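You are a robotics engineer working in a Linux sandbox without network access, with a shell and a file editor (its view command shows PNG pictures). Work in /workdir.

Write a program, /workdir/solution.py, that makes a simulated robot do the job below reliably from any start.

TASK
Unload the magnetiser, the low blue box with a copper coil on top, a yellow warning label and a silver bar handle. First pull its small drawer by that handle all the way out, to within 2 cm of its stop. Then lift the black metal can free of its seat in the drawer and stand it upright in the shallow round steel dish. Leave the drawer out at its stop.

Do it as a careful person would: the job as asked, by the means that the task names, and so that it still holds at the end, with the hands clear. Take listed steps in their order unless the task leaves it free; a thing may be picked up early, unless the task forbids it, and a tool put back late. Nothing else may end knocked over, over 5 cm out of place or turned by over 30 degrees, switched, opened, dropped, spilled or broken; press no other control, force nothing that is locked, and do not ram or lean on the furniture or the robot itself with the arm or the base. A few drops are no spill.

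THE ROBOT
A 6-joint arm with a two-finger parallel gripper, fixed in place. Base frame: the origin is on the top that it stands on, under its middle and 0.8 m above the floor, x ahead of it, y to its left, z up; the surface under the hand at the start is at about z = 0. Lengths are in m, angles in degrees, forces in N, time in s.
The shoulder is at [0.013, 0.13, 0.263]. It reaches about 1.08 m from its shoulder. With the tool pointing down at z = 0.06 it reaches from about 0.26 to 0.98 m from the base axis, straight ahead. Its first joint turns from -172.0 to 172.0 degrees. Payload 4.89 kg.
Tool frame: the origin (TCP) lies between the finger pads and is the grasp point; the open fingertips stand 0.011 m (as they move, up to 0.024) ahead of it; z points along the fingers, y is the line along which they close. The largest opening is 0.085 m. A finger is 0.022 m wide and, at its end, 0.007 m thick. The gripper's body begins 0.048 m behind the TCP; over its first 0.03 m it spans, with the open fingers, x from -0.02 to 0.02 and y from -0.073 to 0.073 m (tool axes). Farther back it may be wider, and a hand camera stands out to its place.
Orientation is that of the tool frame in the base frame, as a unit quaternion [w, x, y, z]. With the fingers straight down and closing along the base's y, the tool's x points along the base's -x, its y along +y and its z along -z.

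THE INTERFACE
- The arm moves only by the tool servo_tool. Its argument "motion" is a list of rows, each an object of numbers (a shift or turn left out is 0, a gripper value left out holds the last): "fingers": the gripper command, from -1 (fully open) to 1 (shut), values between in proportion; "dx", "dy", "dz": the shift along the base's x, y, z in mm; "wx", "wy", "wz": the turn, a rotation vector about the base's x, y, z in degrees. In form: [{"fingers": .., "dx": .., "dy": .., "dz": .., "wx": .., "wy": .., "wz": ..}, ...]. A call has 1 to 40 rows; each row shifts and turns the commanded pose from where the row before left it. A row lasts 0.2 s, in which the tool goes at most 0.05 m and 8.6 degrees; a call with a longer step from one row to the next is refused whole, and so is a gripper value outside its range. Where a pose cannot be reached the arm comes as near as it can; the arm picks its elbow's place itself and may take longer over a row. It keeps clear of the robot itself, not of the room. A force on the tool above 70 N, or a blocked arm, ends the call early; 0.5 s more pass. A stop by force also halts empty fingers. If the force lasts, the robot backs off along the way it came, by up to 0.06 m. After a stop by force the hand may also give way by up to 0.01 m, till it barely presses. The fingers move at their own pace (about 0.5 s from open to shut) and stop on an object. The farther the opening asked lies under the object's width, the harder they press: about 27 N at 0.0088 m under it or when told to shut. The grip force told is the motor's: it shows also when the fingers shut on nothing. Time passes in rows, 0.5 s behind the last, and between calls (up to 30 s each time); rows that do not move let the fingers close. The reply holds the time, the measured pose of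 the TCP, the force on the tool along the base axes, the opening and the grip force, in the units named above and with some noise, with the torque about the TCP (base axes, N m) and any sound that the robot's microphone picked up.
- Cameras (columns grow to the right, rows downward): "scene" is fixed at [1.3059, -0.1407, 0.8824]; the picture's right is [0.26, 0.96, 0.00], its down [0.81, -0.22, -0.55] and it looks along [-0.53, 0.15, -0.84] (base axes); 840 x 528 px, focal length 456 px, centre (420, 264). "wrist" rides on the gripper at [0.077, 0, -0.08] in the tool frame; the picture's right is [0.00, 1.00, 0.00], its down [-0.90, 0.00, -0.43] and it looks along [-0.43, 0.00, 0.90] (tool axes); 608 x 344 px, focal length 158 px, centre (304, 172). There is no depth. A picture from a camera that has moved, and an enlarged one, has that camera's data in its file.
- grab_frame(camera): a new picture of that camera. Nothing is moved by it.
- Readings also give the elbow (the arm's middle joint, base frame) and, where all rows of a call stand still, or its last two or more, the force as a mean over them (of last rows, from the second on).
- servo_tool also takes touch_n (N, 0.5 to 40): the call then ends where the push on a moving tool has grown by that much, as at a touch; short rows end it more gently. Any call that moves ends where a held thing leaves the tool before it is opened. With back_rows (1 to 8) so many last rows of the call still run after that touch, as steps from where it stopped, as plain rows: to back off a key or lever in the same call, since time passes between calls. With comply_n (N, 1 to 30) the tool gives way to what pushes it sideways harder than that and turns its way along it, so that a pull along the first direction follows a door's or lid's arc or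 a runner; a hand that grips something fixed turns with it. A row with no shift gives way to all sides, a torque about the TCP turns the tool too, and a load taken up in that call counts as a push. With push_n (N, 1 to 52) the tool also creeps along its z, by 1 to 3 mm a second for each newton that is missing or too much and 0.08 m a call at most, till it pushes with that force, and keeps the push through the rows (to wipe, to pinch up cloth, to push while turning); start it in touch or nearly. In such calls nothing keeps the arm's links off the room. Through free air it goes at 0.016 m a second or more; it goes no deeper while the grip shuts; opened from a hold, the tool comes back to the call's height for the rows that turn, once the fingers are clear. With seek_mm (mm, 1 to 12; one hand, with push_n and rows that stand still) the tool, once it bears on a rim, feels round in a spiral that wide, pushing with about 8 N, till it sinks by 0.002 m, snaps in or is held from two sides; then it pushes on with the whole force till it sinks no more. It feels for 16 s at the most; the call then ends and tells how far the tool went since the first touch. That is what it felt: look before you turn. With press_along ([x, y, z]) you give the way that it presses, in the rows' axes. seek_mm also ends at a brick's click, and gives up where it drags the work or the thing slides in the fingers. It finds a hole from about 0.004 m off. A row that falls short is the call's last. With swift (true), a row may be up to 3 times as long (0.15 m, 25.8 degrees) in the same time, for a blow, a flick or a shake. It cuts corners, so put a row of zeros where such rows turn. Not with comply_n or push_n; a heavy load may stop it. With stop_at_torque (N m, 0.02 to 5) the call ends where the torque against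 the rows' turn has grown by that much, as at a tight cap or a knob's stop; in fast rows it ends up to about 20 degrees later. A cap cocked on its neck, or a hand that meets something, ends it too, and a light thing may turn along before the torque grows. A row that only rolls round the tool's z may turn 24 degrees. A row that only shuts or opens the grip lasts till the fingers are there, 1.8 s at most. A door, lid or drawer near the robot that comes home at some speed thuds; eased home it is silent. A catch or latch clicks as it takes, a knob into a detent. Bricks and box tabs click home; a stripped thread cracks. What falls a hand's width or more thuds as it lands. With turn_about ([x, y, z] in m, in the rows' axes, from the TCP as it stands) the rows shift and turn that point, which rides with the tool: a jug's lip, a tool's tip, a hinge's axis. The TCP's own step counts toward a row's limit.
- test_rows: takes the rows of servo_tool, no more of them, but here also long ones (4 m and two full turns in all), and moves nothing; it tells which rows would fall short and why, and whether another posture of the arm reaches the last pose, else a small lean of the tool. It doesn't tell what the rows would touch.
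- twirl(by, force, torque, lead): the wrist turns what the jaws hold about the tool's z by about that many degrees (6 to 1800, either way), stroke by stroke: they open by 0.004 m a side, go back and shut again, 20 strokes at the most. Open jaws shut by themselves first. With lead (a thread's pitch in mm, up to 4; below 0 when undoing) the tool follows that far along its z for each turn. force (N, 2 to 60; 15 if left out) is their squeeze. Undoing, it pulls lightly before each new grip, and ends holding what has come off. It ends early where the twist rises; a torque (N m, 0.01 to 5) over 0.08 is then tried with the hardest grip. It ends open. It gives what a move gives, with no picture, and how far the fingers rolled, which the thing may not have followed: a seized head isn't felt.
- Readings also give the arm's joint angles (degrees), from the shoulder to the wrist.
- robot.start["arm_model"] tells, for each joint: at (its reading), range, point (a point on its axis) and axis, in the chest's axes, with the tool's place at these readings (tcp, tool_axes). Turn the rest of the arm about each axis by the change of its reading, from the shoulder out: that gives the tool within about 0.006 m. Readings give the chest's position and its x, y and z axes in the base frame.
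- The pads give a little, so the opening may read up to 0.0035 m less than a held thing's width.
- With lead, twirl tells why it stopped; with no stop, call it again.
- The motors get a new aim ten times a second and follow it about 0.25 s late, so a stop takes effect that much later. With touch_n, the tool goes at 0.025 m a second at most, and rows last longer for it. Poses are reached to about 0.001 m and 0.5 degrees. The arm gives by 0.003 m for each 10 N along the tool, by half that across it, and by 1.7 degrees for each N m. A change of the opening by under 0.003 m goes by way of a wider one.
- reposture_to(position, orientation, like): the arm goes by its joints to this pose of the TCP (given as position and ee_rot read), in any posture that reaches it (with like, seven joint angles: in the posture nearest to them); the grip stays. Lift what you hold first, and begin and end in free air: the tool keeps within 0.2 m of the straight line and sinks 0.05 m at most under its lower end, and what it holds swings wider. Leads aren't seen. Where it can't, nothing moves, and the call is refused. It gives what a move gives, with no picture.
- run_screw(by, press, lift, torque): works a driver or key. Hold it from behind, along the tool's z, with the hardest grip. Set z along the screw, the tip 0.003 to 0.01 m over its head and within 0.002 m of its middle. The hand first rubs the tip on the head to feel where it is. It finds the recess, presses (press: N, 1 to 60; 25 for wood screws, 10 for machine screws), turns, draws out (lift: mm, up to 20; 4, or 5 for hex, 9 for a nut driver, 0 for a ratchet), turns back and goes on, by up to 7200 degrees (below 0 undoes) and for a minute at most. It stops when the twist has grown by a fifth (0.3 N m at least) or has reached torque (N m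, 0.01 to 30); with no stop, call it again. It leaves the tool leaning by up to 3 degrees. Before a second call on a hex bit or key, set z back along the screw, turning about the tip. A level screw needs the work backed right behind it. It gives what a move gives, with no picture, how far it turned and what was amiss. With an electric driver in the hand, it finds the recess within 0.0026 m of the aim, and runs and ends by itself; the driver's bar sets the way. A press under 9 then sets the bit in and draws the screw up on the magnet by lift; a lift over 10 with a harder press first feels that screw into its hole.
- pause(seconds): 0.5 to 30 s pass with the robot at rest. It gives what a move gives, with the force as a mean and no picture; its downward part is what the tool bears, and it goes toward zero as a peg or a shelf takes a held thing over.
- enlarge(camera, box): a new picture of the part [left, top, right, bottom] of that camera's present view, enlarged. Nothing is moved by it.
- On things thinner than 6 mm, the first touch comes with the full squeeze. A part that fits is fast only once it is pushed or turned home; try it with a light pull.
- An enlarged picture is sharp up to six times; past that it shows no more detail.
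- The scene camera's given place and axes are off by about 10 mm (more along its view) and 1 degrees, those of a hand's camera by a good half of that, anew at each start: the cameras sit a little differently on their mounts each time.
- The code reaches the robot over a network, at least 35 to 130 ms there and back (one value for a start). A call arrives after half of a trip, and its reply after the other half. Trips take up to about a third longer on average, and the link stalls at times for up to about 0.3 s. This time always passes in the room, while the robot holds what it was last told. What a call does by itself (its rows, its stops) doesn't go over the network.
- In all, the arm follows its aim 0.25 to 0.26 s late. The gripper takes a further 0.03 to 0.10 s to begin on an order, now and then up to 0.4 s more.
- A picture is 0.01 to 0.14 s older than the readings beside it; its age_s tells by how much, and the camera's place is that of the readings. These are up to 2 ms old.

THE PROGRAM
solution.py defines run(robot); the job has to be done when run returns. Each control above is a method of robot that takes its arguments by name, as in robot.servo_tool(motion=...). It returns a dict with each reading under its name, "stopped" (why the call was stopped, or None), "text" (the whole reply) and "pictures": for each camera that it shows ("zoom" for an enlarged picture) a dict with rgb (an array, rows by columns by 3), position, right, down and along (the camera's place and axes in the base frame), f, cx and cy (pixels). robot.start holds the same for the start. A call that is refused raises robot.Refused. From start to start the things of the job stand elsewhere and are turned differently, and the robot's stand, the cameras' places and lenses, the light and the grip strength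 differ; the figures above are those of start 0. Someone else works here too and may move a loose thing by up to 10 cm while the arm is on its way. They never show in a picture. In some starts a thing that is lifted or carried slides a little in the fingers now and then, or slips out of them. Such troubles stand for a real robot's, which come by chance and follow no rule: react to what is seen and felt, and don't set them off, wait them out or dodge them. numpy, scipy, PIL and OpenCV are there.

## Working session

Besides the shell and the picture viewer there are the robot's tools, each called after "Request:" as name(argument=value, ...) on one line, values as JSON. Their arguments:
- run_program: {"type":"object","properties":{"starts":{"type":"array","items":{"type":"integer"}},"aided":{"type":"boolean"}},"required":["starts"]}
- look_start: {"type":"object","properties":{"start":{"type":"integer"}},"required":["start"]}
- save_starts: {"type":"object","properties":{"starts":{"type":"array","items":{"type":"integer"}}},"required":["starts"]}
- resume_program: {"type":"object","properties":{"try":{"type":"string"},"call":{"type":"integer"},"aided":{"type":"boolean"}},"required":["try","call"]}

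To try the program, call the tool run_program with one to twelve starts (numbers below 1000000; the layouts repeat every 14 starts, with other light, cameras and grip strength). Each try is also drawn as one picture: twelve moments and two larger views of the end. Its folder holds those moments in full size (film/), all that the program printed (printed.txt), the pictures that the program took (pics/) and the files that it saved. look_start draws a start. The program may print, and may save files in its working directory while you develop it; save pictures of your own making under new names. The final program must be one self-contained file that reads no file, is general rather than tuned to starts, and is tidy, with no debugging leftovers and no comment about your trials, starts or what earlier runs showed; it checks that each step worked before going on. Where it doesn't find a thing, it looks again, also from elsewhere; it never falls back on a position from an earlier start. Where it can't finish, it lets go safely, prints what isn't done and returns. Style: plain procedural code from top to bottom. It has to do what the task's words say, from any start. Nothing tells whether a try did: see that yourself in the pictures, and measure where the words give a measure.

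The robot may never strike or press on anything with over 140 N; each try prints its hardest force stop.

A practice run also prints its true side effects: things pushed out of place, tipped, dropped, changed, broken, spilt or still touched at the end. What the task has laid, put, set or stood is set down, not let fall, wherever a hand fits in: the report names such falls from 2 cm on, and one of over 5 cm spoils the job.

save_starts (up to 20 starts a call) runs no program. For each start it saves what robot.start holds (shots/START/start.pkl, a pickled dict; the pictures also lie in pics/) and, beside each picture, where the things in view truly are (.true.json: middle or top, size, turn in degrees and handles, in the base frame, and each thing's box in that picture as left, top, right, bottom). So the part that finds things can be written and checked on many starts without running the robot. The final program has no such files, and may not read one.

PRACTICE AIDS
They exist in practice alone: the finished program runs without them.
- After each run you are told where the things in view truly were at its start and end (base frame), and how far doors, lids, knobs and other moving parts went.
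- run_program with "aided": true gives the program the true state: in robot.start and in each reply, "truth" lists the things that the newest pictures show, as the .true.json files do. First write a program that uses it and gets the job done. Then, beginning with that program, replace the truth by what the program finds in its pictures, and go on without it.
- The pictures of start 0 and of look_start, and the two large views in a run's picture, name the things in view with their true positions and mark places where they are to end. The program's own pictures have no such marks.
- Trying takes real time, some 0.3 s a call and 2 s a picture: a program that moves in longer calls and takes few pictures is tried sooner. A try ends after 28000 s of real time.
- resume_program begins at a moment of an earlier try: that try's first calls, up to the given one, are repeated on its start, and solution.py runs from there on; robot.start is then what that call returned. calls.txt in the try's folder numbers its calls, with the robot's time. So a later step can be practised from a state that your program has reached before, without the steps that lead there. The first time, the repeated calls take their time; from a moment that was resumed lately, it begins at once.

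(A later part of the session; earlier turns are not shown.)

```bash
cd /workdir; for n in 1 2 13 4 7 10; do echo "== $n"; cat runs/012_start$n/notes.txt | sed -E 's/ +/ /g' | cut -c1-200 | grep -v -E "^[0-9.]* (can1|drawer True)"; done
```

```text
== 1
5.0 route [ 0.6676 0.0216 0.2838 -54.6277 -30. 19. ] [ 0.633 -0.063 0.37 ] 
9.8 route [ 0.6668 0.025 0.3548 0.3723 0. 25. ] [0.666 0.022 0.355] 
14.3 route [ 0.5972 0.0096 0.2257 -29.6277 0. 55. ] [0.633 0.018 0.356] 
17.9 route [ 0.6674 0.0107 0.2487 76.3723 44. 10. ] [0.633 0.009 0.249] 
24.4 route [ 0.6667 0.0406 0.2355 0.3723 0. 40. ] [0.666 0.027 0.247] 
31.7 route [ 0.6596 0.0651 0.1229 0.1492 0. 35. ] [0.663 0.052 0.236] 
50.8 route [ 0.6601 -0.1294 0.2634 0.1492 0. 35. ] [ 0.659 -0.12 0.263] 
53.0 route [ 0.8698 -0.0328 0.2996 0.1492 10. 0. ] [ 0.766 -0.08 0.3 ] 
56.2 dish [1.001 0.045 0.0416] 0.7629 [([0.66, 0.075, 0.073], 0, 90.0)]
56.2 route [ 0.6196 0.075 0.2496 0.1492 20. 0. ] [0.744 0.021 0.298] [([0.66, 0.075, 0.073], 0, 90.0)]
59.9 route [ 0.5709 0.0602 0.1996 8.1492 35. 0. ] [0.595 0.066 0.252] 
62.7 route [ 0.6668 0.0918 0.2196 70.1492 0. 0. ] [0.619 0.076 0.22 ] [([0.66, 0.075, 0.073], 0, 90.0)]
66.8 views (array([0.6597, 0.0734, 0.0721, 0. , 0. ]), 0.7512142306423848) (array([ 0.6725, 0.0725, 0.0598, -1.25 , 90. ]), 0.4336881728201185) (array([ 0.6605, 0.0735, 0.0706, 53.75 , 1.25 ]), 0.7444
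66.8 can2 [0.6597 0.0734 0.0721 0. 0. ] 0.7512 3 [([0.66, 0.075, 0.073], 0, 90.0)]
66.8 grasp places_in_dish [ 0.6597 0.0734 0.0846 -120. -15. 0. ] 0.0204 [-15. 0.03 0. ] 0.078 [([0.66, 0.075, 0.073], 0, 90.0)]
75.2 route [ 0.6507 0.0577 0.1522 -120. -15. 0. ] [0.658 0.075 0.218] [([0.66, 0.075, 0.073], 0, 90.0)]
82.3 recheck 0.8345 [0.66 0.076 0.0721 0. 0. ] 0.7716 [([0.66, 0.075, 0.073], 0, 90.0)]
89.3 grip True 0.0606 [ 0.0026 0.0005 -0.0001 0.1542 0.2171 -0.0715] [([0.662, 0.074, 0.073], 0, 90.0)]
92.8 lifted None 0.0606 [0.13, 0.16, -4.33] [([0.662, 0.075, 0.122], 0, 90.0)]
92.8 release places_in_dish [ 1.001 0.045 0.0686 -120. -15. 0. ] [0.8315 0.0598 0.1836] [([0.662, 0.075, 0.122], 0, 90.0)]
97.8 SLIP [ 0.7831 0.0632 0.1835 -119.7722 -14.636 -0.2777] dev drop [([0.789, 0.063, 0.043], 0, 94.0)]
97.8 route [ 0.7831 0.0632 0.2435 -119.7722 -14.636 -0.2777] [0.783 0.063 0.244] [([0.789, 0.063, 0.043], 0, 94.0)]
103.3 route [ 0.8698 -0.0328 0.2996 0.1492 10. 0. ] [0.827 0.016 0.3 ] [([0.789, 0.063, 0.043], 0, 94.0)]
108.9 dish [1.0005 0.045 0.0416] 0.7522 [([0.789, 0.063, 0.043], 0, 94.0)]
108.9 route [ 0.7431 0.0631 0.2496 0.1492 20. 0. ] [0.806 0.014 0.298] [([0.789, 0.063, 0.043], 0, 94.0)]
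111.9 route [ 0.6979 0.0492 0.1996 8.1492 35. 0. ] [0.72 0.056 0.248] [([0.789, 0.063, 0.043], 0, 94.0)]
114.5 route [ 0.7938 0.0808 0.2196 70.1492 0. 0. ] [0.746 0.066 0.22 ] [([0.789, 0.063, 0.043], 0, 94.0)]
118.7 views (array([0.7871, 0.0614, 0.0421, 0. , 0. ]), 0.7507373264002762) (array([ 0.7996, 0.0605, 0.0298, -1.25 , 90. ]), 0.48170670380544994) (array([ 0.787 , 0.062 , 0.0431, 13.75 , 1.25 ]), 0.76
118.7 can2 [0.7871 0.0614 0.0421 0. 0. ] 0.7507 3 [([0.789, 0.063, 0.043], 0, 94.0)]
118.7 grasp places_in_dish [ 0.7871 0.0614 0.0546 22.5 10. 0. ] 0.0186 [10. 0.03 0. ] 0.078 [([0.789, 0.063, 0.043], 0, 94.0)]
128.7 route [ 0.7871 0.0614 0.1246 22.5 10. 0. ] [0.791 0.071 0.219] [([0.789, 0.063, 0.043], 0, 94.0)]
132.1 recheck 0.7564 [0.7875 0.062 0.0421 0. 0. ] 0.7374 [([0.789, 0.063, 0.043], 0, 94.0)]
138.9 grip True 0.0601 [ 0.0017 0.0009 0.0001 0.1921 0.1671 -0.0515] [([0.789, 0.062, 0.043], 0, 94.0)]
142.2 lifted None 0.0601 [0.0, 0.1, -4.42] [([0.788, 0.06, 0.095], 0, 94.0)]
142.2 release places_in_dish [ 1.0005 0.045 0.0686 22.5 10. 0. ] [0.8944 0.0524 0.1836] [([0.788, 0.06, 0.095], 0, 94.0)]
147.7 unmoved [1.002 0.045 0.0416] 0.5693 0.7854 [([0.999, 0.046, 0.14], 0, 94.0)]
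156.6 setdown True True -4.33 [-0.54, -0.04, -0.39] 0.0156 [([1.001, 0.043, 0.057], 0, 94.0)]
160.7 route [ 0.8698 -0.0328 0.2996 0.1492 10. 0. ] [0.929 0.003 0.3 ] [([1.001, 0.043, 0.057], 0, 94.0)]
163.3 dish [1.001 0.045 0.0416] 0.6653 [([1.001, 0.043, 0.057], 0, 94.0)]
163.3 route [ 0.9605 0.0449 0.2496 0.1492 20. 0. ] [0.916 0.006 0.301] [([1.001, 0.043, 0.057], 0, 94.0)]
166.1 route [ 0.9099 0.0292 0.1996 8.1492 35. 0. ] [0.934 0.038 0.25 ] [([1.001, 0.043, 0.057], 0, 94.0)]
169.1 route [ 1.0058 0.0608 0.2196 70.1492 0. 0. ] None [([1.001, 0.043, 0.057], 0, 94.0)]
169.1 route [ 0.9567 -0.0005 0.2396 45.1492 25. 0. ] [0.933 0.013 0.24 ] [([1.001, 0.043, 0.057], 0, 94.0)]
172.2 views (array([0.9996, 0.0416, 0.0561, 0. , 0. ]), 0.7600402618811094) (array([ 1.0115, 0.0416, 0.0438, -1.25 , 90. ]), 0.406712964712431) (array([ 1.001 , 0.042 , 0.0536, 30. , 1.25 ]), 0.779179
172.2 can2 [0.9996 0.0416 0.0561 0. 0. ] 0.76 3 [([1.001, 0.043, 0.057], 0, 94.0)]
172.2 route [ 0.6601 -0.1294 0.2634 0.1492 0. 35. ] [ 0.809 -0.065 0.263] [([1.001, 0.043, 0.057], 0, 94.0)]
178.6 drawer 0.1685 0.1699 [([1.001, 0.043, 0.057], 0, 94.0)]
178.6 route [ 0.7101 -0.1132 0.3296 0.1492 0. 0. ] [ 0.685 -0.12 0.33 ] [([1.001, 0.043, 0.057], 0, 94.0)]
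== 2
4.5 route [ 0.6655 0.0269 0.2817 -55.255 -30. 19. ] [ 0.633 -0.061 0.372] 
9.1 route [ 0.6647 0.0303 0.3527 -0.255 0. 25. ] [0.665 0.027 0.353] 
13.5 route [ 0.595 0.0157 0.2236 -30.255 0. 55. ] [0.629 0.023 0.353] 
17.3 route [ 0.6651 0.016 0.2465 75.745 44. 10. ] [0.63 0.016 0.247] 
24.1 route [ 0.6647 0.046 0.2333 -0.255 0. 40. ] [0.665 0.031 0.246] 
31.1 route [ 0.6607 0.0667 0.1234 0.0006 0. 35. ] [0.663 0.056 0.235] 
53.8 route [ 0.6607 -0.1289 0.2639 0.0006 0. 35. ] [ 0.661 -0.119 0.264] 
56.2 route [ 0.8707 -0.0318 0.3001 0.0006 10. 0. ] [ 0.766 -0.08 0.3 ] 
59.3 dish [ 0.952 -0.006 0.0421] 0.967 [([0.66, 0.075, 0.073], 0, 90.0)]
59.3 route [ 0.6207 0.0756 0.2501 0.0006 20. 0. ] [0.746 0.023 0.301] [([0.66, 0.075, 0.073], 0, 90.0)]
62.8 route [ 0.5709 0.064 0.2001 8.0006 35. 0. ] [0.596 0.068 0.25 ] 
65.7 route [ 0.6668 0.0953 0.2201 70.0006 0. 0. ] [0.618 0.081 0.22 ] [([0.66, 0.075, 0.073], 0, 90.0)]
69.8 views (array([0.6601, 0.0757, 0.0726, 0. , 0. ]), 0.7563740753590439) (array([ 0.6747, 0.0742, 0.0603, 3.75 , 90. ]), 0.43239556950516866) (array([ 0.6607, 0.0762, 0.071 , 63.75 , 1.25 ]), 0.7503
69.8 can2 [0.6601 0.0757 0.0726 0. 0. ] 0.7564 3 [([0.66, 0.075, 0.073], 0, 90.0)]
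69.8 grasp places_in_dish [ 0.6601 0.0757 0.0851 -52.5 -5. 0. ] 0.0149 [-5. 0.03 0. ] 0.078 [([0.66, 0.075, 0.073], 0, 90.0)]
78.7 route [ 0.6638 0.0709 0.1548 -52.5 -5. 0. ] [0.666 0.083 0.221] [([0.66, 0.075, 0.073], 0, 90.0)]
83.9 recheck 0.5189 [0.658 0.0785 0.0726 0. 0. ] 0.5169 [([0.66, 0.075, 0.073], 0, 90.0)]
90.6 grip True 0.0614 [ 0.002 -0. -0.0018 -0.0328 0.2301 -0.4368] [([0.662, 0.076, 0.073], 0, 90.0)]
94.0 lifted None 0.0614 [-0.02, -0.14, -4.51] [([0.662, 0.076, 0.124], 0, 90.0)]
94.0 release places_in_dish [ 0.952 -0.006 0.0691 -52.5 -5. 0. ] [0.8073 0.035 0.1841] [([0.662, 0.076, 0.124], 0, 90.0)]
98.0 SLIP [ 0.7517 0.0505 0.1839 -52.4104 -4.872 0.0306] dev drop [([0.665, 0.076, 0.073], 0, 88.0)]
98.0 route [ 0.7517 0.0505 0.2439 -52.4104 -4.872 0.0306] [0.752 0.05 0.244] [([0.665, 0.076, 0.073], 0, 88.0)]
103.6 route [ 0.8707 -0.0318 0.3001 0.0006 10. 0. ] [0.811 0.01 0.3 ] [([0.665, 0.076, 0.073], 0, 88.0)]
107.2 dish [ 0.9515 -0.0055 0.0421] 0.9702 [([0.665, 0.076, 0.073], 0, 88.0)]
107.2 route [ 0.7117 0.0505 0.2501 0.0006 20. 0. ] [0.791 0.009 0.299] [([0.665, 0.076, 0.073], 0, 88.0)]
110.7 route [ 0.625 0.077 0.2501 0.0006 20. 0. ] [0.669 0.064 0.25 ] 
113.0 route [ 0.5759 0.0645 0.2001 8.0006 35. 0. ] [0.6 0.071 0.251] [([0.665, 0.076, 0.073], 0, 88.0)]
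115.2 views (array([0.6667, 0.0759, 0.0726, 0. , 0. ]), 0.6251787591978354) (array([ 0.6797, 0.0755, 0.0603, 2.5 , 90. ]), 0.41183456647341693) (array([ 0.666 , 0.074 , 0.0701, 63.75 , 7.5 ]), 0.67354
115.2 can2 [0.6667 0.0759 0.0726 0. 0. ] 0.6252 3 [([0.665, 0.076, 0.073], 0, 88.0)]
115.2 grasp places_in_dish [ 0.6667 0.0759 0.0851 -52.5 -5. 0. ] 0.0147 [-5. 0.03 0. ] 0.078 [([0.665, 0.076, 0.073], 0, 88.0)]
123.4 route [ 0.6705 0.071 0.1548 -52.5 -5. 0. ] [0.623 0.068 0.201] [([0.665, 0.076, 0.073], 0, 88.0)]
127.6 recheck 0.6194 [0.664 0.081 0.0726 0. 0. ] 0.5129 [([0.665, 0.076, 0.073], 0, 88.0)]
134.5 grip True 0.0598 [ 0.0005 -0.0018 0.0009 0.0966 -0.0759 0.1862] [([0.665, 0.077, 0.073], 0, 89.0)]
137.7 lifted None 0.0591 [-0.08, -0.1, -4.02] [([0.664, 0.078, 0.105], 0, 90.0)]
137.7 release places_in_dish [ 0.9515 -0.0055 0.0691 -52.5 -5. 0. ] [0.8093 0.0346 0.1841] [([0.664, 0.078, 0.105], 0, 90.0)]
143.0 unmoved [ 0.952 -0.0045 0.0421] 0.6387 0.7193 [([0.949, 0.0, 0.123], 0, 90.0)]
150.6 setdown True True -4.46 [0.04, 1.03, -0.16] 0.0339 [([0.948, -0.002, 0.057], 0, 90.0)]
154.6 route [ 0.8707 -0.0318 0.3001 0.0006 10. 0. ] [ 0.913 -0.021 0.3 ] [([0.948, -0.002, 0.057], 0, 90.0)]
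157.7 dish [ 0.952 -0.0055 0.0421] 0.9659 [([0.948, -0.002, 0.057], 0, 90.0)]
157.7 route [ 0.9115 -0.0055 0.2501 0.0006 20. 0. ] [ 0.891 -0.018 0.3 ] [([0.948, -0.002, 0.057], 0, 90.0)]
160.2 route [ 0.8579 -0.0135 0.2001 8.0006 35. 0. ] [ 0.884 -0.01 0.251] [([0.948, -0.002, 0.057], 0, 90.0)]
162.7 route [ 0.9538 0.0178 0.2201 70.0006 0. 0. ] None [([0.948, -0.002, 0.057], 0, 90.0)]
162.7 route [ 0.9046 -0.0434 0.2401 45.0006 25. 0. ] [ 0.881 -0.029 0.24 ] [([0.948, -0.002, 0.057], 0, 90.0)]
166.0 views (array([ 0.9477, -0.0016, 0.0566, 0. , 0. ]), 0.7948594198093127) (array([ 0.9602, -0.0003, 0.0443, 0. , 90. ]), 0.4148719560109239) (array([ 0.95 , -0.0005, 0.0536, 33.75 , 3.125 ]), 0.82
166.0 can2 [ 0.9477 -0.0016 0.0566 0. 0. ] 0.7949 3 [([0.948, -0.002, 0.057], 0, 90.0)]
166.0 route [ 0.6607 -0.1289 0.2639 0.0006 0. 35. ] [ 0.783 -0.086 0.264] [([0.948, -0.002, 0.057], 0, 90.0)]
172.6 drawer 0.1696 0.1692 [([0.948, -0.002, 0.057], 0, 90.0)]
172.6 route [ 0.7107 -0.1118 0.3301 0.0006 0. 0. ] [ 0.686 -0.12 0.33 ] [([0.948, -0.002, 0.057], 0, 90.0)]
== 13
4.1 route [ 0.6619 0.0271 0.2764 -55.339 -30. 19. ] [ 0.63 -0.061 0.369] 
8.7 route [ 0.661 0.0305 0.3474 -0.339 0. 25. ] [0.662 0.028 0.347] 
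13.2 route [ 0.5913 0.016 0.2183 -30.339 0. 55. ] [0.627 0.023 0.347] 
17.1 route [ 0.6615 0.0162 0.2412 75.661 44. 10. ] [0.626 0.016 0.241] 
23.9 route [ 0.6611 0.0462 0.228 -0.339 0. 40. ] [0.661 0.031 0.242] 
30.9 route [ 0.6606 0.0664 0.123 -0.1342 0. 35. ] [0.66 0.056 0.228] 
49.8 route [ 0.6601 -0.1295 0.2635 -0.1342 0. 35. ] [ 0.66 -0.119 0.263] 
52.0 route [ 0.8703 -0.0326 0.2997 -0.1342 10. 0. ] [ 0.765 -0.081 0.3 ] 
54.8 dish [ 0.919 -0.036 0.0417] 0.9505 [([0.66, 0.075, 0.073], 0, 90.0)]
54.8 route [ 0.6206 0.0751 0.2497 -0.1342 20. 0. ] [0.746 0.021 0.299] [([0.66, 0.075, 0.073], 0, 90.0)]
58.2 route [ 0.5713 0.0637 0.1997 7.8658 35. 0. ] [0.596 0.069 0.251] 
61.3 route [ 0.6674 0.0948 0.2197 69.8658 0. 0. ] [0.619 0.08 0.22 ] [([0.66, 0.075, 0.073], 0, 90.0)]
65.4 views (array([0.6602, 0.0752, 0.0722, 0. , 0. ]), 0.7540055727245356) (array([ 0.6722, 0.073 , 0.0599, 1.25 , 90. ]), 0.4519102832488249) (array([ 0.6616, 0.0755, 0.0701, 53.75 , 1.25 ]), 0.75086
65.4 can2 [0.6602 0.0752 0.0722 0. 0. ] 0.754 3 [([0.66, 0.075, 0.073], 0, 90.0)]
65.4 grasp places_in_dish [ 0.6602 0.0752 0.0847 -52.5 -5. 0. ] 0.015 [-5. 0.03 0. ] 0.078 [([0.66, 0.075, 0.073], 0, 90.0)]
75.3 route [ 0.664 0.0704 0.1544 -52.5 -5. 0. ] [0.665 0.082 0.219] [([0.66, 0.075, 0.073], 0, 90.0)]
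80.5 recheck 0.5714 [0.659 0.081 0.0722 0. 0. ] 0.5015 [([0.66, 0.075, 0.073], 0, 90.0)]
87.2 grip True 0.0601 [ 0.0009 -0.0014 0.0003 -0.1788 -0.1292 -0.2364] [([0.66, 0.075, 0.073], 0, 90.0)]
90.6 lifted None 0.0591 [0.12, 0.2, -4.6] [([0.659, 0.076, 0.09], 0, 91.0)]
90.6 release places_in_dish [ 0.919 -0.036 0.0687 -52.5 -5. 0. ] [0.7899 0.0189 0.1837] [([0.659, 0.076, 0.09], 0, 91.0)]
95.8 SLIP [ 0.7467 0.0374 0.1835 -52.2609 -4.8193 -0.066 ] dev drop [([0.809, 0.029, 0.03], 90, 116.0)]
95.8 route [ 0.7467 0.0374 0.2435 -52.2609 -4.8193 -0.066 ] [0.747 0.037 0.244] [([0.809, 0.029, 0.03], 90, 116.0)]
101.3 route [ 0.8703 -0.0326 0.2997 -0.1342 10. 0. ] [0.809 0.002 0.3 ] [([0.809, 0.029, 0.03], 90, 116.0)]
104.9 dish [ 0.9195 -0.036 0.0417] 0.9473 [([0.809, 0.029, 0.03], 90, 116.0)]
104.9 route [ 0.7067 0.0375 0.2497 -0.1342 20. 0. ] [0.788 0.003 0.3 ] [([0.809, 0.029, 0.03], 90, 116.0)]
107.9 route [ 0.6898 0.0267 0.1997 7.8658 35. 0. ] [0.699 0.032 0.249] [([0.809, 0.029, 0.03], 90, 116.0)]
110.4 route [ 0.7859 0.0578 0.2197 69.8658 0. 0. ] [0.738 0.042 0.22 ] [([0.809, 0.029, 0.03], 90, 116.0)]
114.5 views (array([0.7901, 0.0209, 0.0422, 0. , 0. ]), 0.26415015017297333) (array([ 0.8096, 0.0282, 0.0299, 26.25 , 90. ]), 0.5876185460552781) (array([ 0.8024, 0.0366, -0.0016, 252.5 , 46.875 ]), 0
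114.5 can2 [ 0.8096 0.0282 0.0299 26.25 90. ] 0.5876 3 [([0.809, 0.029, 0.03], 90, 116.0)]
114.5 grasp places_to_lie [ 0.7984 0.0227 0.0299 -153.75 -0. 0. ] 0.0127 [90. 0.03 0. ] 0.078 [([0.809, 0.029, 0.03], 90, 116.0)]
120.4 route [ 0.7984 0.0227 0.0999 -153.75 -0. 0. ] [0.792 0.04 0.22 ] [([0.809, 0.029, 0.03], 90, 116.0)]
128.4 recheck 0.7376 [ 0.809 0.029 0.0299 26.25 90. ] 0.7258 [([0.809, 0.029, 0.03], 90, 116.0)]
135.1 grip True 0.0616 [-0.0004 0.0003 -0.0002 -0.2346 -0.1718 0.275 ] [([0.809, 0.028, 0.03], 90, 116.0)]
138.7 lifted None 0.0501 [-0.07, -0.14, -4.29] [([0.801, 0.025, 0.054], 90, 116.0)]
138.7 SLIP [ 0.7983 0.0236 0.0915 -153.8736 0.1634 0.1974] None [([0.801, 0.025, 0.054], 90, 116.0)]
138.7 route [ 0.7983 0.0236 0.1515 -153.8736 0.1634 0.1974] [0.798 0.024 0.152] [([0.801, 0.025, 0.054], 90, 116.0)]
143.8 route [ 0.8703 -0.0326 0.2997 -0.1342 10. 0. ] [ 0.834 -0.004 0.3 ] [([0.784, 0.063, 0.03], 90, 117.0)]
150.2 dish [ 0.9195 -0.036 0.0417] 0.9509 [([0.784, 0.063, 0.03], 90, 117.0)]
150.2 route [ 0.7583 0.0237 0.2497 -0.1342 20. 0. ] [ 0.814 -0.005 0.3 ] [([0.784, 0.063, 0.03], 90, 117.0)]
153.2 route [ 0.6948 0.0497 0.1997 7.8658 35. 0. ] [0.727 0.037 0.249] [([0.784, 0.063, 0.03], 90, 117.0)]
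156.0 route [ 0.7909 0.0808 0.2197 69.8658 0. 0. ] [0.743 0.065 0.22 ] [([0.784, 0.063, 0.03], 90, 117.0)]
160.0 views (array([0.7667, 0.0514, 0.0422, 0. , 0. ]), 0.29232205469261574) (array([ 0.7851, 0.0624, 0.0299, 27.5 , 90. ]), 0.6145286605881165) (array([ 0.785 , 0.0628, 0.0293, 28.125 , 87.5 ]), 0.61
160.0 can2 [ 0.7851 0.0624 0.0299 27.5 90. ] 0.6145 3 [([0.784, 0.063, 0.03], 90, 117.0)]
160.0 grasp places_in_dish [ 0.7962 0.0681 0.0299 -150.4969 14.8687 -7.7614] 0.0086 [-75. 0.03 0. ] 0.078 [([0.784, 0.063, 0.03], 90, 117.0)]
166.3 route [ 0.8164 0.0687 0.0969 -150.4969 14.8687 -7.7614] [0.804 0.075 0.22 ] [([0.784, 0.063, 0.03], 90, 117.0)]
175.0 recheck 0.7224 [ 0.785 0.0635 0.0299 26.25 90. ] 0.7394 [([0.784, 0.063, 0.03], 90, 117.0)]
181.9 grip True 0.061 [ 0.0001 0.0006 0.0013 0.3086 -0.2572 -0.0935] [([0.784, 0.062, 0.03], 90, 118.0)]
185.7 lifted None 0.061 [-0.4, 0.07, -4.56] [([0.784, 0.051, 0.081], 90, 118.0)]
185.7 release places_in_dish [ 0.9195 -0.036 0.0687 -97.5 -75. 0. ] [0.9197 0.0566 0.2137] [([0.784, 0.051, 0.081], 90, 118.0)]
195.0 unmoved [ 0.91 -0.045 0.0417] 0.0 0.0 [([0.92, -0.034, 0.14], 0, 129.0)]
195.0 route [ 0.9195 -0.036 0.1537 -97.5 -75. 0. ] [ 0.92 -0.036 0.154] [([0.92, -0.034, 0.14], 0, 129.0)]
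196.9 route [ 0.9143 -0.0757 0.1737 -97.5 -75. 0. ] None [([0.92, -0.034, 0.14], 0, 129.0)]
196.9 route [ 0.9195 -0.036 0.1537 -37.5 -75. 0. ] None [([0.92, -0.034, 0.14], 0, 129.0)]
< truncated lines 153-169 >
... 0.098, 0.073], 0, 127.0)]
53.3 route [ 0.6212 0.0758 0.2499 0.0763 20. 0. ] [0.747 0.023 0.297] [([0.662, 0.098, 0.073], 0, 127.0)]
57.2 route [ 0.5749 0.0854 0.1999 8.0763 35. 0. ] [0.597 0.08 0.253] 
60.4 route [ 0.6708 0.1168 0.2199 70.0763 0. 0. ] [0.623 0.1 0.22 ] [([0.662, 0.098, 0.073], 0, 127.0)]
64.4 views (array([0.6637, 0.0984, 0.0724, 0. , 0. ]), 0.7396435784898615) (array([ 0.6787, 0.0977, 0.0601, -1.875 , 90. ]), 0.45459712483094017) (array([ 0.6649, 0.0987, 0.0693, 193.125 , 2.5 ]), 0.7
64.4 can2 [0.6637 0.0984 0.0724 0. 0. ] 0.7396 3 [([0.662, 0.098, 0.073], 0, 127.0)]
64.4 grasp places_in_dish [ 0.6637 0.0984 0.0849 90. -0. 0. ] 0.014 [0. 0.03 0. ] 0.078 [([0.662, 0.098, 0.073], 0, 127.0)]
71.5 route [ 0.6637 0.0984 0.1549 90. -0. 0. ] [0.667 0.109 0.22 ] [([0.662, 0.098, 0.073], 0, 127.0)]
73.7 recheck 0.7923 [0.663 0.097 0.0724 0. 0. ] 0.7461 [([0.662, 0.098, 0.073], 0, 127.0)]
81.1 grip True 0.0589 [-0.0002 0.0012 0.0024 0.1625 -0.0802 0.5674] [([0.663, 0.099, 0.073], 1, 127.0)]
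85.1 lifted None 0.0589 [-0.12, 0.03, -4.64] [([0.664, 0.085, 0.121], 0, 126.0)]
85.1 release places_in_dish [ 0.9145 0.002 0.0689 90. -0. 0. ] [0.7893 0.044 0.1839] [([0.664, 0.085, 0.121], 0, 126.0)]
90.1 SLIP [ 0.7487 0.0597 0.1845 90.3241 -0.0813 -0.0808] dev drop [([0.817, 0.076, 0.03], 90, 105.0)]
90.1 route [ 0.7487 0.0597 0.2445 90.3241 -0.0813 -0.0808] [0.749 0.06 0.244] [([0.817, 0.076, 0.03], 90, 105.0)]
95.6 route [ 0.8714 -0.0321 0.2999 0.0763 10. 0. ] [0.809 0.013 0.3 ] [([0.817, 0.076, 0.03], 90, 105.0)]
100.0 dish [0.9155 0.002 0.0419] 0.9393 [([0.817, 0.076, 0.03], 90, 105.0)]
100.0 route [ 0.7087 0.0596 0.2499 0.0763 20. 0. ] [0.791 0.014 0.302] [([0.817, 0.076, 0.03], 90, 105.0)]
103.0 route [ 0.7139 0.0644 0.1999 8.0763 35. 0. ] [0.71 0.062 0.249] [([0.817, 0.076, 0.03], 90, 105.0)]
105.6 route [ 0.8098 0.0958 0.2199 70.0763 0. 0. ] [0.763 0.081 0.22 ] [([0.817, 0.076, 0.03], 90, 105.0)]
109.7 views (array([0.8044, 0.0709, 0.0424, 0. , 0. ]), 0.37128783299000956) (array([ 0.8182, 0.0742, 0.0301, 13.75 , 90. ]), 0.49309951086840464) (array([ 0.7939, 0.0742, 0.0558, 186.875 , 71.25 ]), 
109.7 can2 [ 0.8182 0.0742 0.0301 13.75 90. ] 0.4931 3 [([0.817, 0.076, 0.03], 90, 105.0)]
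109.7 grasp places_in_dish [ 0.8034 0.0698 0.0364 10.267 24.7716 8.2651] 0.0139 [-65. 0.03 0.007] 0.078 [([0.817, 0.076, 0.03], 90, 105.0)]
115.1 route [ 0.8034 0.0698 0.1064 10.267 24.7716 8.2651] [0.806 0.083 0.22 ] [([0.817, 0.076, 0.03], 90, 105.0)]
119.7 recheck 0.6407 [ 0.818 0.074 0.0301 13.125 90. ] 0.5964 [([0.817, 0.076, 0.03], 90, 105.0)]
126.8 grip True 0.061 [-0.0012 -0.0006 0.0007 -0.3097 0.0048 0.038 ] [([0.818, 0.074, 0.03], 90, 103.0)]
130.2 lifted None 0.061 [0.33, -0.03, -4.82] [([0.816, 0.075, 0.08], 90, 103.0)]
130.2 release places_in_dish [ 0.9155 -0.0043 0.0719 -90. -65. 0. ] [0.8583 0.0331 0.1869] [([0.816, 0.075, 0.08], 90, 103.0)]
141.3 unmoved [ 0.9005 -0.013 0.0419] 0.0 0.0 [([0.914, 0.003, 0.141], 180, 8.0)]
141.3 route [ 0.9155 -0.0043 0.1569 -90. -65. 0. ] [ 0.915 -0.005 0.157] [([0.914, 0.003, 0.141], 180, 8.0)]
143.0 route [ 0.9155 -0.0443 0.1769 -90. -65. 0. ] None [([0.917, 0.003, 0.141], 180, 8.0)]
143.0 route [ 0.9155 -0.0043 0.1569 -30. -65. 0. ] None [([0.917, 0.003, 0.141], 180, 8.0)]
143.0 route [ 0.9155 -0.0043 0.1569 -150. -65. 0. ] [ 0.916 -0.005 0.157] [([0.917, 0.003, 0.141], 180, 8.0)]
146.3 route [ 0.9155 0.0557 0.1869 -90. -65. 0. ] [0.916 0.025 0.187] [([0.921, -0.002, 0.138], 180, -43.0)]
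149.7 route [ 0.9155 -0.0043 0.1569 30. -65. 0. ] None [([0.916, 0.064, 0.17], 180, 16.0)]
149.7 route [ 0.9155 -0.0043 0.1569 -210. -65. 0. ] None [([0.916, 0.064, 0.17], 180, 16.0)]
149.7 route [ 0.9155 -0.0943 0.2019 -90. -65. 0. ] None [([0.916, 0.064, 0.17], 180, 16.0)]
158.3 setdown True True -4.6 [0.58, 0.04, -1.03] 0.1024 [([0.916, 0.063, 0.084], 180, 16.0)]
163.2 route [ 0.7115 -0.1123 0.3299 0.0763 0. 0. ] [ 0.813 -0.06 0.33 ] [([0.923, 0.003, 0.044], 90, -1.0)]
== 7
4.1 route [ 0.6608 0.0261 0.2773 -54.6171 -30. 19. ] [ 0.629 -0.062 0.369] 
8.8 route [ 0.6599 0.0295 0.3483 0.3829 0. 25. ] [0.661 0.028 0.348] 
13.2 route [ 0.5904 0.0141 0.2193 -29.6171 0. 55. ] [0.626 0.022 0.348] 
16.7 route [ 0.6605 0.0152 0.2422 76.3829 44. 10. ] [0.626 0.015 0.242] 
23.1 route [ 0.6598 0.0452 0.229 0.3829 0. 40. ] [0.66 0.03 0.242] 
30.1 route [ 0.661 0.0674 0.123 0.2614 0. 35. ] [0.661 0.056 0.23 ] 
48.7 route [ 0.6619 -0.1285 0.2635 0.2614 0. 35. ] [ 0.662 -0.119 0.264] 
50.8 route [ 0.8715 -0.0301 0.2998 0.2614 10. 0. ] [ 0.766 -0.079 0.3 ] 
53.7 dish [0.982 0.0035 0.0418] 0.9793 [([0.66, 0.075, 0.073], 0, 90.0)]
53.7 route [ 0.621 0.0759 0.2498 0.2614 20. 0. ] [0.746 0.024 0.3 ] [([0.66, 0.075, 0.073], 0, 90.0)]
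57.4 route [ 0.5709 0.0616 0.1998 8.2614 35. 0. ] [0.596 0.067 0.248] 
60.4 route [ 0.6668 0.0933 0.2198 70.2614 0. 0. ] [0.619 0.077 0.22 ] [([0.66, 0.075, 0.073], 0, 90.0)]
64.4 views (array([0.6601, 0.0749, 0.0723, 0. , 0. ]), 0.753561769411221) (array([ 0.6747, 0.0737, 0.06 , 3.125 , 90. ]), 0.41638608603614413) (array([ 0.6609, 0.0755, 0.0709, 53.75 , 1.25 ]), 0.75865
64.4 can2 [0.6601 0.0749 0.0723 0. 0. ] 0.7536 3 [([0.66, 0.075, 0.073], 0, 90.0)]
64.4 grasp places_in_dish [ 0.6601 0.0749 0.0848 -112.5 -10. 0. ] 0.0194 [-10. 0.03 0. ] 0.078 [([0.66, 0.075, 0.073], 0, 90.0)]
74.1 route [ 0.6555 0.0636 0.1537 -112.5 -10. 0. ] [0.661 0.08 0.222] [([0.66, 0.075, 0.073], 0, 90.0)]
80.9 recheck 0.7179 [0.6615 0.079 0.0723 0. 0. ] 0.7511 [([0.66, 0.075, 0.073], 0, 90.0)]
87.6 grip True 0.0614 [ 0.0008 -0.0004 0.0002 -0.3882 -0.2439 -0.5026] [([0.661, 0.075, 0.073], 0, 90.0)]
91.5 lifted None 0.0572 [0.45, -0.17, 0.33] [([0.661, 0.074, 0.073], 0, 102.0)]
91.5 release places_in_dish [ 0.982 0.0035 0.0688 -112.5 -10. 0. ] [0.8216 0.0388 0.1838] [([0.661, 0.074, 0.073], 0, 102.0)]
95.3 SLIP [ 0.7019 0.0651 0.1863 -112.7012 -10.0578 -0.1986] dev drop [([0.681, 0.03, 0.075], 67, 140.0)]
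95.3 route [ 0.7019 0.0651 0.2463 -112.7012 -10.0578 -0.1986] [0.702 0.065 0.246] [([0.681, 0.03, 0.075], 67, 140.0)]
100.7 route [ 0.8715 -0.0301 0.2998 0.2614 10. 0. ] [0.786 0.018 0.3 ] [([0.681, 0.03, 0.075], 67, 140.0)]
105.8 dish [0.982 0.003 0.0418] 0.9829 [([0.681, 0.03, 0.075], 67, 140.0)]
105.8 route [ 0.6619 0.0649 0.2498 0.2614 20. 0. ] [0.766 0.016 0.3 ] [([0.681, 0.03, 0.075], 67, 140.0)]
109.0 route [ 0.6019 0.0171 0.1998 8.2614 35. 0. ] [0.632 0.04 0.25 ] 
111.7 route [ 0.6978 0.0488 0.2198 70.2614 0. 0. ] [0.651 0.033 0.22 ] [([0.681, 0.03, 0.075], 67, 140.0)]
115.7 views (array([0.6805, 0.0092, 0.0723, 0. , 0. ]), 0.3308924765219629) (array([ 0.6859, 0.0232, 0.06 , 89.375 , 90. ]), 0.433775276330743) (array([ 0.6831, 0.0312, 0.0742, 265. , 65.625 ]), 0.869
115.7 can2 [ 0.6831 0.0312 0.0742 265. 65.625 ] 0.8698 3 [([0.681, 0.03, 0.075], 67, 140.0)]
115.7 grasp places_in_dish [ 0.6822 0.0204 0.0864 85. -4.375 0. ] 0.0179 [-70. 0.03 0.007] 0.078 [([0.681, 0.03, 0.075], 67, 140.0)]
124.8 route [ 0.6826 0.0257 0.1562 85. -4.375 0. ] [0.69 0.038 0.22 ] [([0.681, 0.03, 0.075], 67, 140.0)]
127.0 recheck 0.7131 [ 0.6805 0.037 0.06 81.25 90. ] 0.627 [([0.681, 0.03, 0.075], 67, 140.0)]
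133.9 grip True 0.0605 [-0.0004 0.0002 -0.0002 0.1421 -0.2572 0.2092] [([0.683, 0.03, 0.075], 67, 141.0)]
138.2 lifted None 0.0586 [-0.18, -0.33, -4.52] [([0.683, 0.038, 0.124], 66, 145.0)]
138.2 release places_in_dish [ 0.978 -0.0022 0.0712 -127.5 -70. 0. ] [0.8352 0.0557 0.2162] [([0.683, 0.038, 0.124], 66, 145.0)]
150.0 unmoved [ 0.9705 -0.012 0.0418] 0.0 0.0 [([0.994, 0.015, 0.139], 0, -92.0)]
150.0 route [ 0.978 -0.0022 0.1562 -127.5 -70. 0. ] [ 0.978 -0.003 0.156] [([0.994, 0.015, 0.139], 0, -92.0)]
151.7 route [ 0.9536 -0.034 0.1762 -127.5 -70. 0. ] None [([0.993, 0.017, 0.14], 1, -91.0)]
151.7 route [ 0.978 -0.0022 0.1562 -67.5 -70. 0. ] None [([0.993, 0.017, 0.14], 1, -91.0)]
151.7 route [ 0.978 -0.0022 0.1562 -187.5 -70. 0. ] None [([0.993, 0.017, 0.14], 1, -91.0)]
151.7 route [ 1.0145 0.0454 0.1862 -127.5 -70. 0. ] [0.996 0.021 0.186] [([0.993, 0.017, 0.14], 1, -91.0)]
154.0 route [ 0.978 -0.0022 0.1562 -7.5 -70. 0. ] None [([1.028, 0.064, 0.167], 2, -91.0)]
154.0 route [ 0.978 -0.0022 0.1562 -247.5 -70. 0. ] None [([1.028, 0.064, 0.167], 2, -91.0)]
154.0 route [ 0.9232 -0.0736 0.2012 -127.5 -70. 0. ] None [([1.028, 0.064, 0.167], 2, -91.0)]
162.5 setdown True True -4.52 [1.21, 1.25, 2.64] 0.1035 [([1.028, 0.065, 0.084], 1, -91.0)]
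168.3 route [ 0.7118 -0.1108 0.3298 0.2614 0. 0. ] [ 0.843 -0.059 0.33 ] [([1.142, 0.037, 0.03], 90, 134.0)]
== 10
4.4 route [ 0.6579 0.0194 0.2855 -55.115 -30. 19. ] [ 0.629 -0.065 0.372] 
9.2 route [ 0.6571 0.0228 0.3565 -0.115 0. 25. ] [0.657 0.021 0.356] 
13.8 route [ 0.5874 0.008 0.2274 -30.115 0. 55. ] [0.623 0.016 0.357] 
17.7 route [ 0.6576 0.0085 0.2503 75.885 44. 10. ] [0.624 0.008 0.25 ] 
24.3 route [ 0.6571 0.0385 0.2372 -0.115 0. 40. ] [0.656 0.023 0.25 ] 
31.5 route [ 0.6592 0.0666 0.1234 0.0328 0. 35. ] [0.657 0.052 0.236] 
57.6 route [ 0.6593 -0.1299 0.2638 0.0328 0. 35. ] [ 0.659 -0.12 0.264] 
60.1 route [ 0.8692 -0.0318 0.3001 0.0328 10. 0. ] [ 0.764 -0.081 0.3 ] 
63.3 dish [ 0.892 -0.0145 0.0421] 0.9526 [([0.694, 0.073, 0.073], 0, -175.0)]
63.3 route [ 0.6192 0.0746 0.2501 0.0328 20. 0. ] [0.746 0.021 0.301] [([0.694, 0.073, 0.073], 0, -175.0)]
67.1 route [ 0.6019 0.0614 0.2001 8.0328 35. 0. ] [0.609 0.069 0.249] [([0.694, 0.073, 0.073], 0, -175.0)]
70.7 route [ 0.6978 0.0928 0.2201 70.0328 0. 0. ] [0.651 0.078 0.22 ] [([0.694, 0.073, 0.073], 0, -175.0)]
74.8 views (array([0.6915, 0.074 , 0.0726, 0. , 0. ]), 0.7637327621311631) (array([ 0.7077, 0.0727, 0.0603, -1.25 , 90. ]), 0.39826784061310994) (array([ 0.6925, 0.0735, 0.0711, 11.25 , 1.25 ]), 0.763
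74.8 can2 [0.6915 0.074 0.0726 0. 0. ] 0.7637 3 [([0.694, 0.073, 0.073], 0, -175.0)]
74.8 grasp places_in_dish [ 0.6915 0.074 0.0851 -52.5 -5. 0. ] 0.0158 [-5. 0.03 0. ] 0.078 [([0.694, 0.073, 0.073], 0, -175.0)]
84.1 route [ 0.6952 0.0692 0.1548 -52.5 -5. 0. ] [0.696 0.08 0.223] [([0.694, 0.073, 0.073], 0, -175.0)]
89.3 recheck 0.615 [0.6905 0.0735 0.0726 0. 0. ] 0.4641 [([0.694, 0.073, 0.073], 0, -175.0)]
95.8 grip True 0.0619 [-0.0025 0.0003 0.0002 -0.1049 -0.1224 0.2799] [([0.691, 0.071, 0.073], 0, -175.0)]
99.7 lifted stopped in row 15: the held thing left the tool; the commanded pose is now the measured one 0.0 [-0.26, -0.19, 0.48] [([0.694, 0.071, 0.073], 0, -170.0)]
99.7 SLIP [ 0.6926 0.0719 0.1452 -52.7568 -5.0226 0.3241] stopped in row 15: the held thing left the tool; the commanded pose is now the measured one [([0.694, 0.071, 0.073], 0, -170.0)]
99.7 route [ 0.6926 0.0719 0.2052 -52.7568 -5.0226 0.3241] [0.693 0.072 0.205] [([0.694, 0.071, 0.073], 0, -170.0)]
105.3 route [ 0.8692 -0.0318 0.3001 0.0328 10. 0. ] [0.781 0.021 0.3 ] [([0.694, 0.071, 0.073], 0, -170.0)]
109.2 dish [ 0.892 -0.014 0.0421] 0.9503 [([0.694, 0.071, 0.073], 0, -170.0)]
109.2 route [ 0.6526 0.0719 0.2501 0.0328 20. 0. ] [0.76 0.02 0.3 ] [([0.694, 0.071, 0.073], 0, -170.0)]
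112.5 route [ 0.6019 0.0589 0.2001 8.0328 35. 0. ] [0.626 0.065 0.251] [([0.694, 0.071, 0.073], 0, -170.0)]
115.4 route [ 0.6978 0.0903 0.2201 70.0328 0. 0. ] [0.651 0.075 0.22 ] [([0.694, 0.071, 0.073], 0, -170.0)]
119.5 views (array([0.6916, 0.0707, 0.0726, 0. , 0. ]), 0.7372649059278341) (array([ 0.7054, 0.0717, 0.0603, 0. , 90. ]), 0.37072917195197314) (array([ 0.6925, 0.071 , 0.0706, 13.75 , 1.25 ]), 0.74953
119.5 can2 [0.6916 0.0707 0.0726 0. 0. ] 0.7373 3 [([0.694, 0.071, 0.073], 0, -170.0)]
119.5 grasp places_in_dish [ 0.6916 0.0707 0.0851 60. -5. 0. ] 0.0147 [-5. 0.03 0. ] 0.078 [([0.694, 0.071, 0.073], 0, -170.0)]
128.4 route [ 0.6947 0.076 0.1548 60. -5. 0. ] [0.697 0.083 0.221] [([0.694, 0.071, 0.073], 0, -170.0)]
130.6 recheck 0.82 [0.693 0.0705 0.0726 0. 0. ] 0.8107 [([0.694, 0.071, 0.073], 0, -170.0)]
137.4 grip True 0.0615 [ 0.0015 0.0014 0. -0.6113 -0.0322 -0.0329] [([0.692, 0.071, 0.073], 0, -170.0)]
140.9 lifted None 0.0615 [-0.19, 0.1, -4.6] [([0.692, 0.071, 0.124], 0, -169.0)]
140.9 release places_in_dish [ 0.892 -0.014 0.0691 60. -5. 0. ] [0.7923 0.0288 0.1841] [([0.692, 0.071, 0.124], 0, -169.0)]
146.9 SLIP [ 0.8511 0.0036 0.1844 59.8928 -5.1452 -0.2094] dev drop [([0.904, -0.008, 0.044], 90, -109.0)]
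146.9 route [ 0.8511 0.0036 0.2444 59.8928 -5.1452 -0.2094] [0.851 0.004 0.244] [([0.904, -0.008, 0.044], 90, -109.0)]
152.5 route [ 0.8692 -0.0318 0.3001 0.0328 10. 0. ] [ 0.861 -0.013 0.3 ] [([0.904, -0.008, 0.044], 90, -109.0)]
156.6 dish [ 0.893 -0.0135 0.0421] 0.9529 [([0.904, -0.008, 0.044], 90, -109.0)]
156.6 route [ 0.8111 0.0036 0.2501 0.0328 20. 0. ] [ 0.841 -0.015 0.301] [([0.904, -0.008, 0.044], 90, -109.0)]
159.1 route [ 0.8119 -0.0206 0.2001 8.0328 35. 0. ] [ 0.812 -0.009 0.249] [([0.904, -0.008, 0.044], 90, -109.0)]
161.8 route [ 0.9078 0.0108 0.2201 70.0328 0. 0. ] [ 0.859 -0.004 0.22 ] [([0.904, -0.008, 0.044], 90, -109.0)]
166.0 views (array([ 0.8882, -0.0028, 0.0566, 0. , 0. ]), 0.2785984743148791) (array([ 0.903 , -0.0084, 0.0443, 161.875 , 90. ]), 0.734980732946403) (array([ 0.904 , -0.008 , 0.0413, 340. , 83.75 ]), 
166.0 can2 [ 0.903 -0.0084 0.0443 161.875 90. ] 0.735 3 [([0.904, -0.008, 0.044], 90, -109.0)]
166.0 grasp places_in_dish [ 0.8889 -0.0056 0.0508 -22.0921 14.4775 15.5041] 0.0085 [-75. 0.03 0.007] 0.078 [([0.904, -0.008, 0.044], 90, -109.0)]
170.6 route [ 0.8662 -0.0166 0.1161 -22.0921 14.4775 15.5041] [ 0.887 -0.004 0.219] [([0.904, -0.008, 0.044], 90, -109.0)]
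176.1 recheck 0.7827 [ 0.899 -0.0065 0.0443 160.625 90. ] 0.8055 [([0.904, -0.008, 0.044], 90, -109.0)]
182.4 grip True 0.0592 [-0.0004 -0.0008 -0.0006 -0.0361 -0.1732 0.1563] [([0.904, -0.01, 0.044], 90, -108.0)]
185.9 lifted None 0.0589 [0.22, 0.15, -4.43] [([0.904, -0.009, 0.092], 92, -106.0)]
185.9 release places_in_dish [ 0.8921 -0.0202 0.0709 -97.5 -75. 0. ] [ 0.89 -0.0134 0.1559] [([0.904, -0.009, 0.092], 92, -106.0)]
193.7 unmoved [ 0.8955 -0.011 0.0421] 0.0 0.0 [([0.892, -0.013, 0.14], 178, -134.0)]
193.7 route [ 0.8921 -0.0202 0.1559 -97.5 -75. 0. ] [ 0.891 -0.021 0.156] [([0.892, -0.013, 0.14], 178, -134.0)]
195.7 route [ 0.8869 -0.0599 0.1759 -97.5 -75. 0. ] [ 0.89 -0.04 0.176] [([0.893, -0.011, 0.14], 177, -134.0)]
197.7 route [ 0.8921 -0.0202 0.1559 -37.5 -75. 0. ] None [([0.887, -0.052, 0.158], 178, -134.0)]
197.7 route [ 0.8921 -0.0202 0.1559 -157.5 -75. 0. ] None [([0.887, -0.052, 0.158], 178, -134.0)]
197.7 route [ 0.8999 0.0393 0.1859 -97.5 -75. 0. ] None [([0.887, -0.052, 0.158], 178, -134.0)]
197.7 route [ 0.8921 -0.0202 0.1559 22.5 -75. 0. ] None [([0.887, -0.052, 0.158], 178, -134.0)]
197.7 route [ 0.8921 -0.0202 0.1559 -217.5 -75. 0. ] None [([0.887, -0.052, 0.158], 178, -134.0)]
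197.7 route [ 0.8804 -0.1094 0.2009 -97.5 -75. 0. ] [ 0.883 -0.085 0.201] [([0.887, -0.052, 0.158], 178, -134.0)]
209.6 setdown True True -4.53 [0.11, -0.68, -0.64] 0.1001 [([0.882, -0.101, 0.084], 177, -134.0)]
214.4 route [ 0.7093 -0.1119 0.3301 0.0328 0. 0. ] [ 0.791 -0.14 0.33 ] [([0.997, -0.805, -0.77], 90, -161.0)]
```

```bash
cd /workdir; for d in runs/00[6-9]* runs/01*; do [ -f $d/notes.txt ] || continue; echo -n "$(basename $d): "; grep -E " (grip|lifted|SLIP|setdown) " $d/notes.txt | sed -E 's/ +/ /g' | python3 -c "
import sys,re
o=[]
for l in sys.stdin:
    w=l.split()
    z=re.findall(r'\(\[([-0-9.]+), ([-0-9.]+), ([-0-9.]+)\], (\d+)',l)
    z=z[0] if z else None
    if w[1]=='grip': o.append('G%s'%w[3])
    elif w[1]=='lifted': o.append('L(%s%s)'%('stop ' if 'stopped' in l else w[3]+' ', z[2] if z else ''))
    elif w[1]=='SLIP': o.append('SLIP(%s %s)'%(' '.join(l.split('[')[1].split()[:3]), 'dev' if 'dev' in l else ''))
    elif w[1]=='setdown':
        m=re.search(r'\] ([-0-9.]+)',l); o.append('D(%s,%s slid %.0f)'%(w[2][0],w[3][0],1000*(float(m.group(1))-0.015)) if m else l)
print(' '.join(o))
"; done
```

```text
007_start0: G0.0621 L(0.0621 ) 104.8 setdown True [ 0.0001 -0.0001 -0.0011 -0.2335 0.2132 0.0204] stopped in row 20: the force on the tool changed by as much as was asked; the commanded pose now lies on the row's line, as far along as the tool got [('magne', [1.101, 0.029, 0.057], 0), ('steel', [1.099, 0.027, 0.021], 0)]

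007_start12: G0.0612 L(0.0612 ) 98.0 setdown True [ 0.0001 0.0015 0.0004 0.2036 0.1617 -0.0109] stopped in row 20: the force on the tool changed by as much as was asked; the commanded pose now lies on the row's line, as far along as the tool got [('magne', [0.817, -0.053, 0.057], 1), ('steel', [0.816, -0.057, 0.021], 0)]

008_start15: G0.0613 L(0.0613 ) 97.1 setdown True [-0.0011 0.001 0.0026 0.1121 -0.0716 -0.0136] stopped in row 19: the force on the tool changed by as much as was asked; the commanded pose now lies on the row's line, as far along as the tool got 

008_start16: G0.0594 L(0.0594 ) 94.7 setdown True [-0.0005 -0.0002 0.001 0.1208 0.183 0.0811] stopped in row 19: the force on the tool changed by as much as was asked; the commanded pose now lies on the row's line, as far along as the tool got 

008_start17: G0.0604 L(0.0604 ) 95.6 setdown True [ 0.0004 -0.0002 0.0014 -0.2289 0.01 -0.1184] stopped in row 20: the force on the tool changed by as much as was asked; the commanded pose now lies on the row's line, as far along as the tool got 

008_start18: G0.06 L(0.06 ) 96.5 setdown True [ 0.001 -0. 0.0116 -0.1153 0.1859 0.0463] stopped in row 17: the force on the tool changed by as much as was asked; the commanded pose now lies on the row's line, as far along as the tool got 

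008_start19: G0.0598 L(0.0001 ) SLIP(0.6514 0.089 0.1518 ) G0.0646 L(0.0594 ) 134.8 setdown True [ 0.0013 0.0009 0.0433 0.0513 -0.273 0.215 ] stopped in row 9: the force on the tool changed by as much as was asked; the commanded pose now lies on the row's line, as far along as the tool got 

008_start20: G0.0593 L(0.0593 ) 93.2 setdown True [-0.0009 -0.0002 0. 0.0661 -0.208 -0.0834] stopped in row 20: the force on the tool changed by as much as was asked; the commanded pose now lies on the row's line, as far along as the tool got 

008_start21: G0.062 L(0.062 ) 94.7 setdown True [ 0.0006 0.0005 -0.0012 0.0201 0.0781 0.1277] stopped in row 21: the force on the tool changed by as much as was asked; the commanded pose now lies on the row's line, as far along as the tool got 

009_start22: G0.0622 L(0.0622 ) 95.5 setdown True [-0.0009 0.0004 0.001 -0.4385 0.0416 -0.0138] stopped in row 20: the force on the tool changed by as much as was asked; the commanded pose now lies on the row's line, as far along as the tool got 

009_start23: G0.0614 L(0.0614 ) SLIP(0.6825 0.0734 0.2589 ) G0.0614 L(0.0614 ) 142.3 setdown True [-0.0004 -0.0001 0.0061 0.1231 0.0389 0.3314] stopped in row 17: the force on the tool changed by as much as was asked; the commanded pose now lies on the row's line, as far along as the tool got 

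009_start24: G0.0613 L(0.0613 ) 98.5 setdown True [ 0.0018 -0.0004 0.0005 0.1274 0.1311 0.235 ] stopped in row 20: the force on the tool changed by as much as was asked; the commanded pose now lies on the row's line, as far along as the tool got 

009_start25: G0.0589 L(0.0589 ) 96.0 setdown True [ 0.0005 -0.0002 -0.0001 -0.1292 -0.0757 0.1292] stopped in row 20: the force on the tool changed by as much as was asked; the commanded pose now lies on the row's line, as far along as the tool got 

009_start26: G0.0636 L(0.0636 ) SLIP(0.6635 0.0361 0.2526 ) G0.0588 L(0.0588 ) 140.9 setdown True [-0.0003 -0.0001 0.0286 -0.0206 -0.1396 0.1032] stopped in row 13: the force on the tool changed by as much as was asked; the commanded pose now lies on the row's line, as far along as the tool got 

009_start27: G0.0594 L(0.0594 )
009_start28: 
010_start27: G0.0635 L(0.0609 ) D(T,F slid 4) D(T,F slid 4) D(T,F slid 4) D(T,F slid 4) D(T,F slid 4) D(T,F slid 4) D(T,F slid 4) D(T,F slid 4) D(T,F slid 4) D(T,F slid 4) D(T,F slid 4) D(T,F slid 3) D(T,F slid 3) D(T,T slid 4)
010_start28: G0.0624 L(0.0624 ) D(T,F slid -3) D(T,F slid -3) D(T,T slid -3)
010_start29: G0.0649 L(0.062 ) D(T,T slid 1)
010_start32: G0.0645 L(0.0593 ) D(T,F slid 4) D(T,F slid 4) D(T,F slid 4) D(T,F slid 4) D(T,F slid 4) D(T,F slid 4) D(T,F slid 4) D(T,T slid 4)
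010_start39: G0.0643 L(0.0643 ) D(T,T slid -2)
010_start40: G0.0643 L(0.0631 ) D(T,F slid 1) D(T,F slid 1) D(T,F slid 1) D(T,F slid 1) D(T,F slid 1) D(T,F slid 1) D(T,F slid 1) D(T,T slid 1)
011_start1: G0.0607 L(0.0607 0.122) SLIP(0.7814 0.0629 0.1844 dev)
011_start10: G0.0627 L(0.0627 0.123) SLIP(0.8525 0.0039 0.1846 dev)
011_start13: G0.0621 L(0.0621 0.125) SLIP(0.747 0.0371 0.1826 dev) G0.0588 L(0.0588 0.08) SLIP(0.7996 0.067 0.1623 )
011_start2: G0.0592 L(0.0592 0.123) SLIP(0.8685 0.0163 0.1721 dev)
011_start4: G0.0621 L(0.0621 0.131) SLIP(0.7512 0.059 0.1854 dev)
011_start7: G0.062 L(0.0616 0.089) SLIP(0.7497 0.0542 0.1828 dev)
012_start1: G0.0606 L(0.0606 0.122) SLIP(0.7831 0.0632 0.1835 dev) G0.0601 L(0.0601 0.095) D(T,T slid 1)
012_start10: G0.0619 L(stop 0.073) SLIP(0.6926 0.0719 0.1452 ) G0.0615 L(0.0615 0.124) SLIP(0.8511 0.0036 0.1844 dev) G0.0592 L(0.0589 0.092) D(T,T slid 85)
012_start13: G0.0601 L(0.0591 0.09) SLIP(0.7467 0.0374 0.1835 dev) G0.0616 L(0.0501 0.054) SLIP(0.7983 0.0236 0.0915 ) G0.061 L(0.061 0.081) D(T,T slid 55)
012_start2: G0.0614 L(0.0614 0.124) SLIP(0.7517 0.0505 0.1839 dev) G0.0598 L(0.0591 0.105) D(T,T slid 19)
012_start4: G0.0589 L(0.0589 0.121) SLIP(0.7487 0.0597 0.1845 dev) G0.061 L(0.061 0.08) D(T,T slid 87)
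012_start7: G0.0614 L(0.0572 0.073) SLIP(0.7019 0.0651 0.1863 dev) G0.0605 L(0.0586 0.124) D(T,T slid 88)
```

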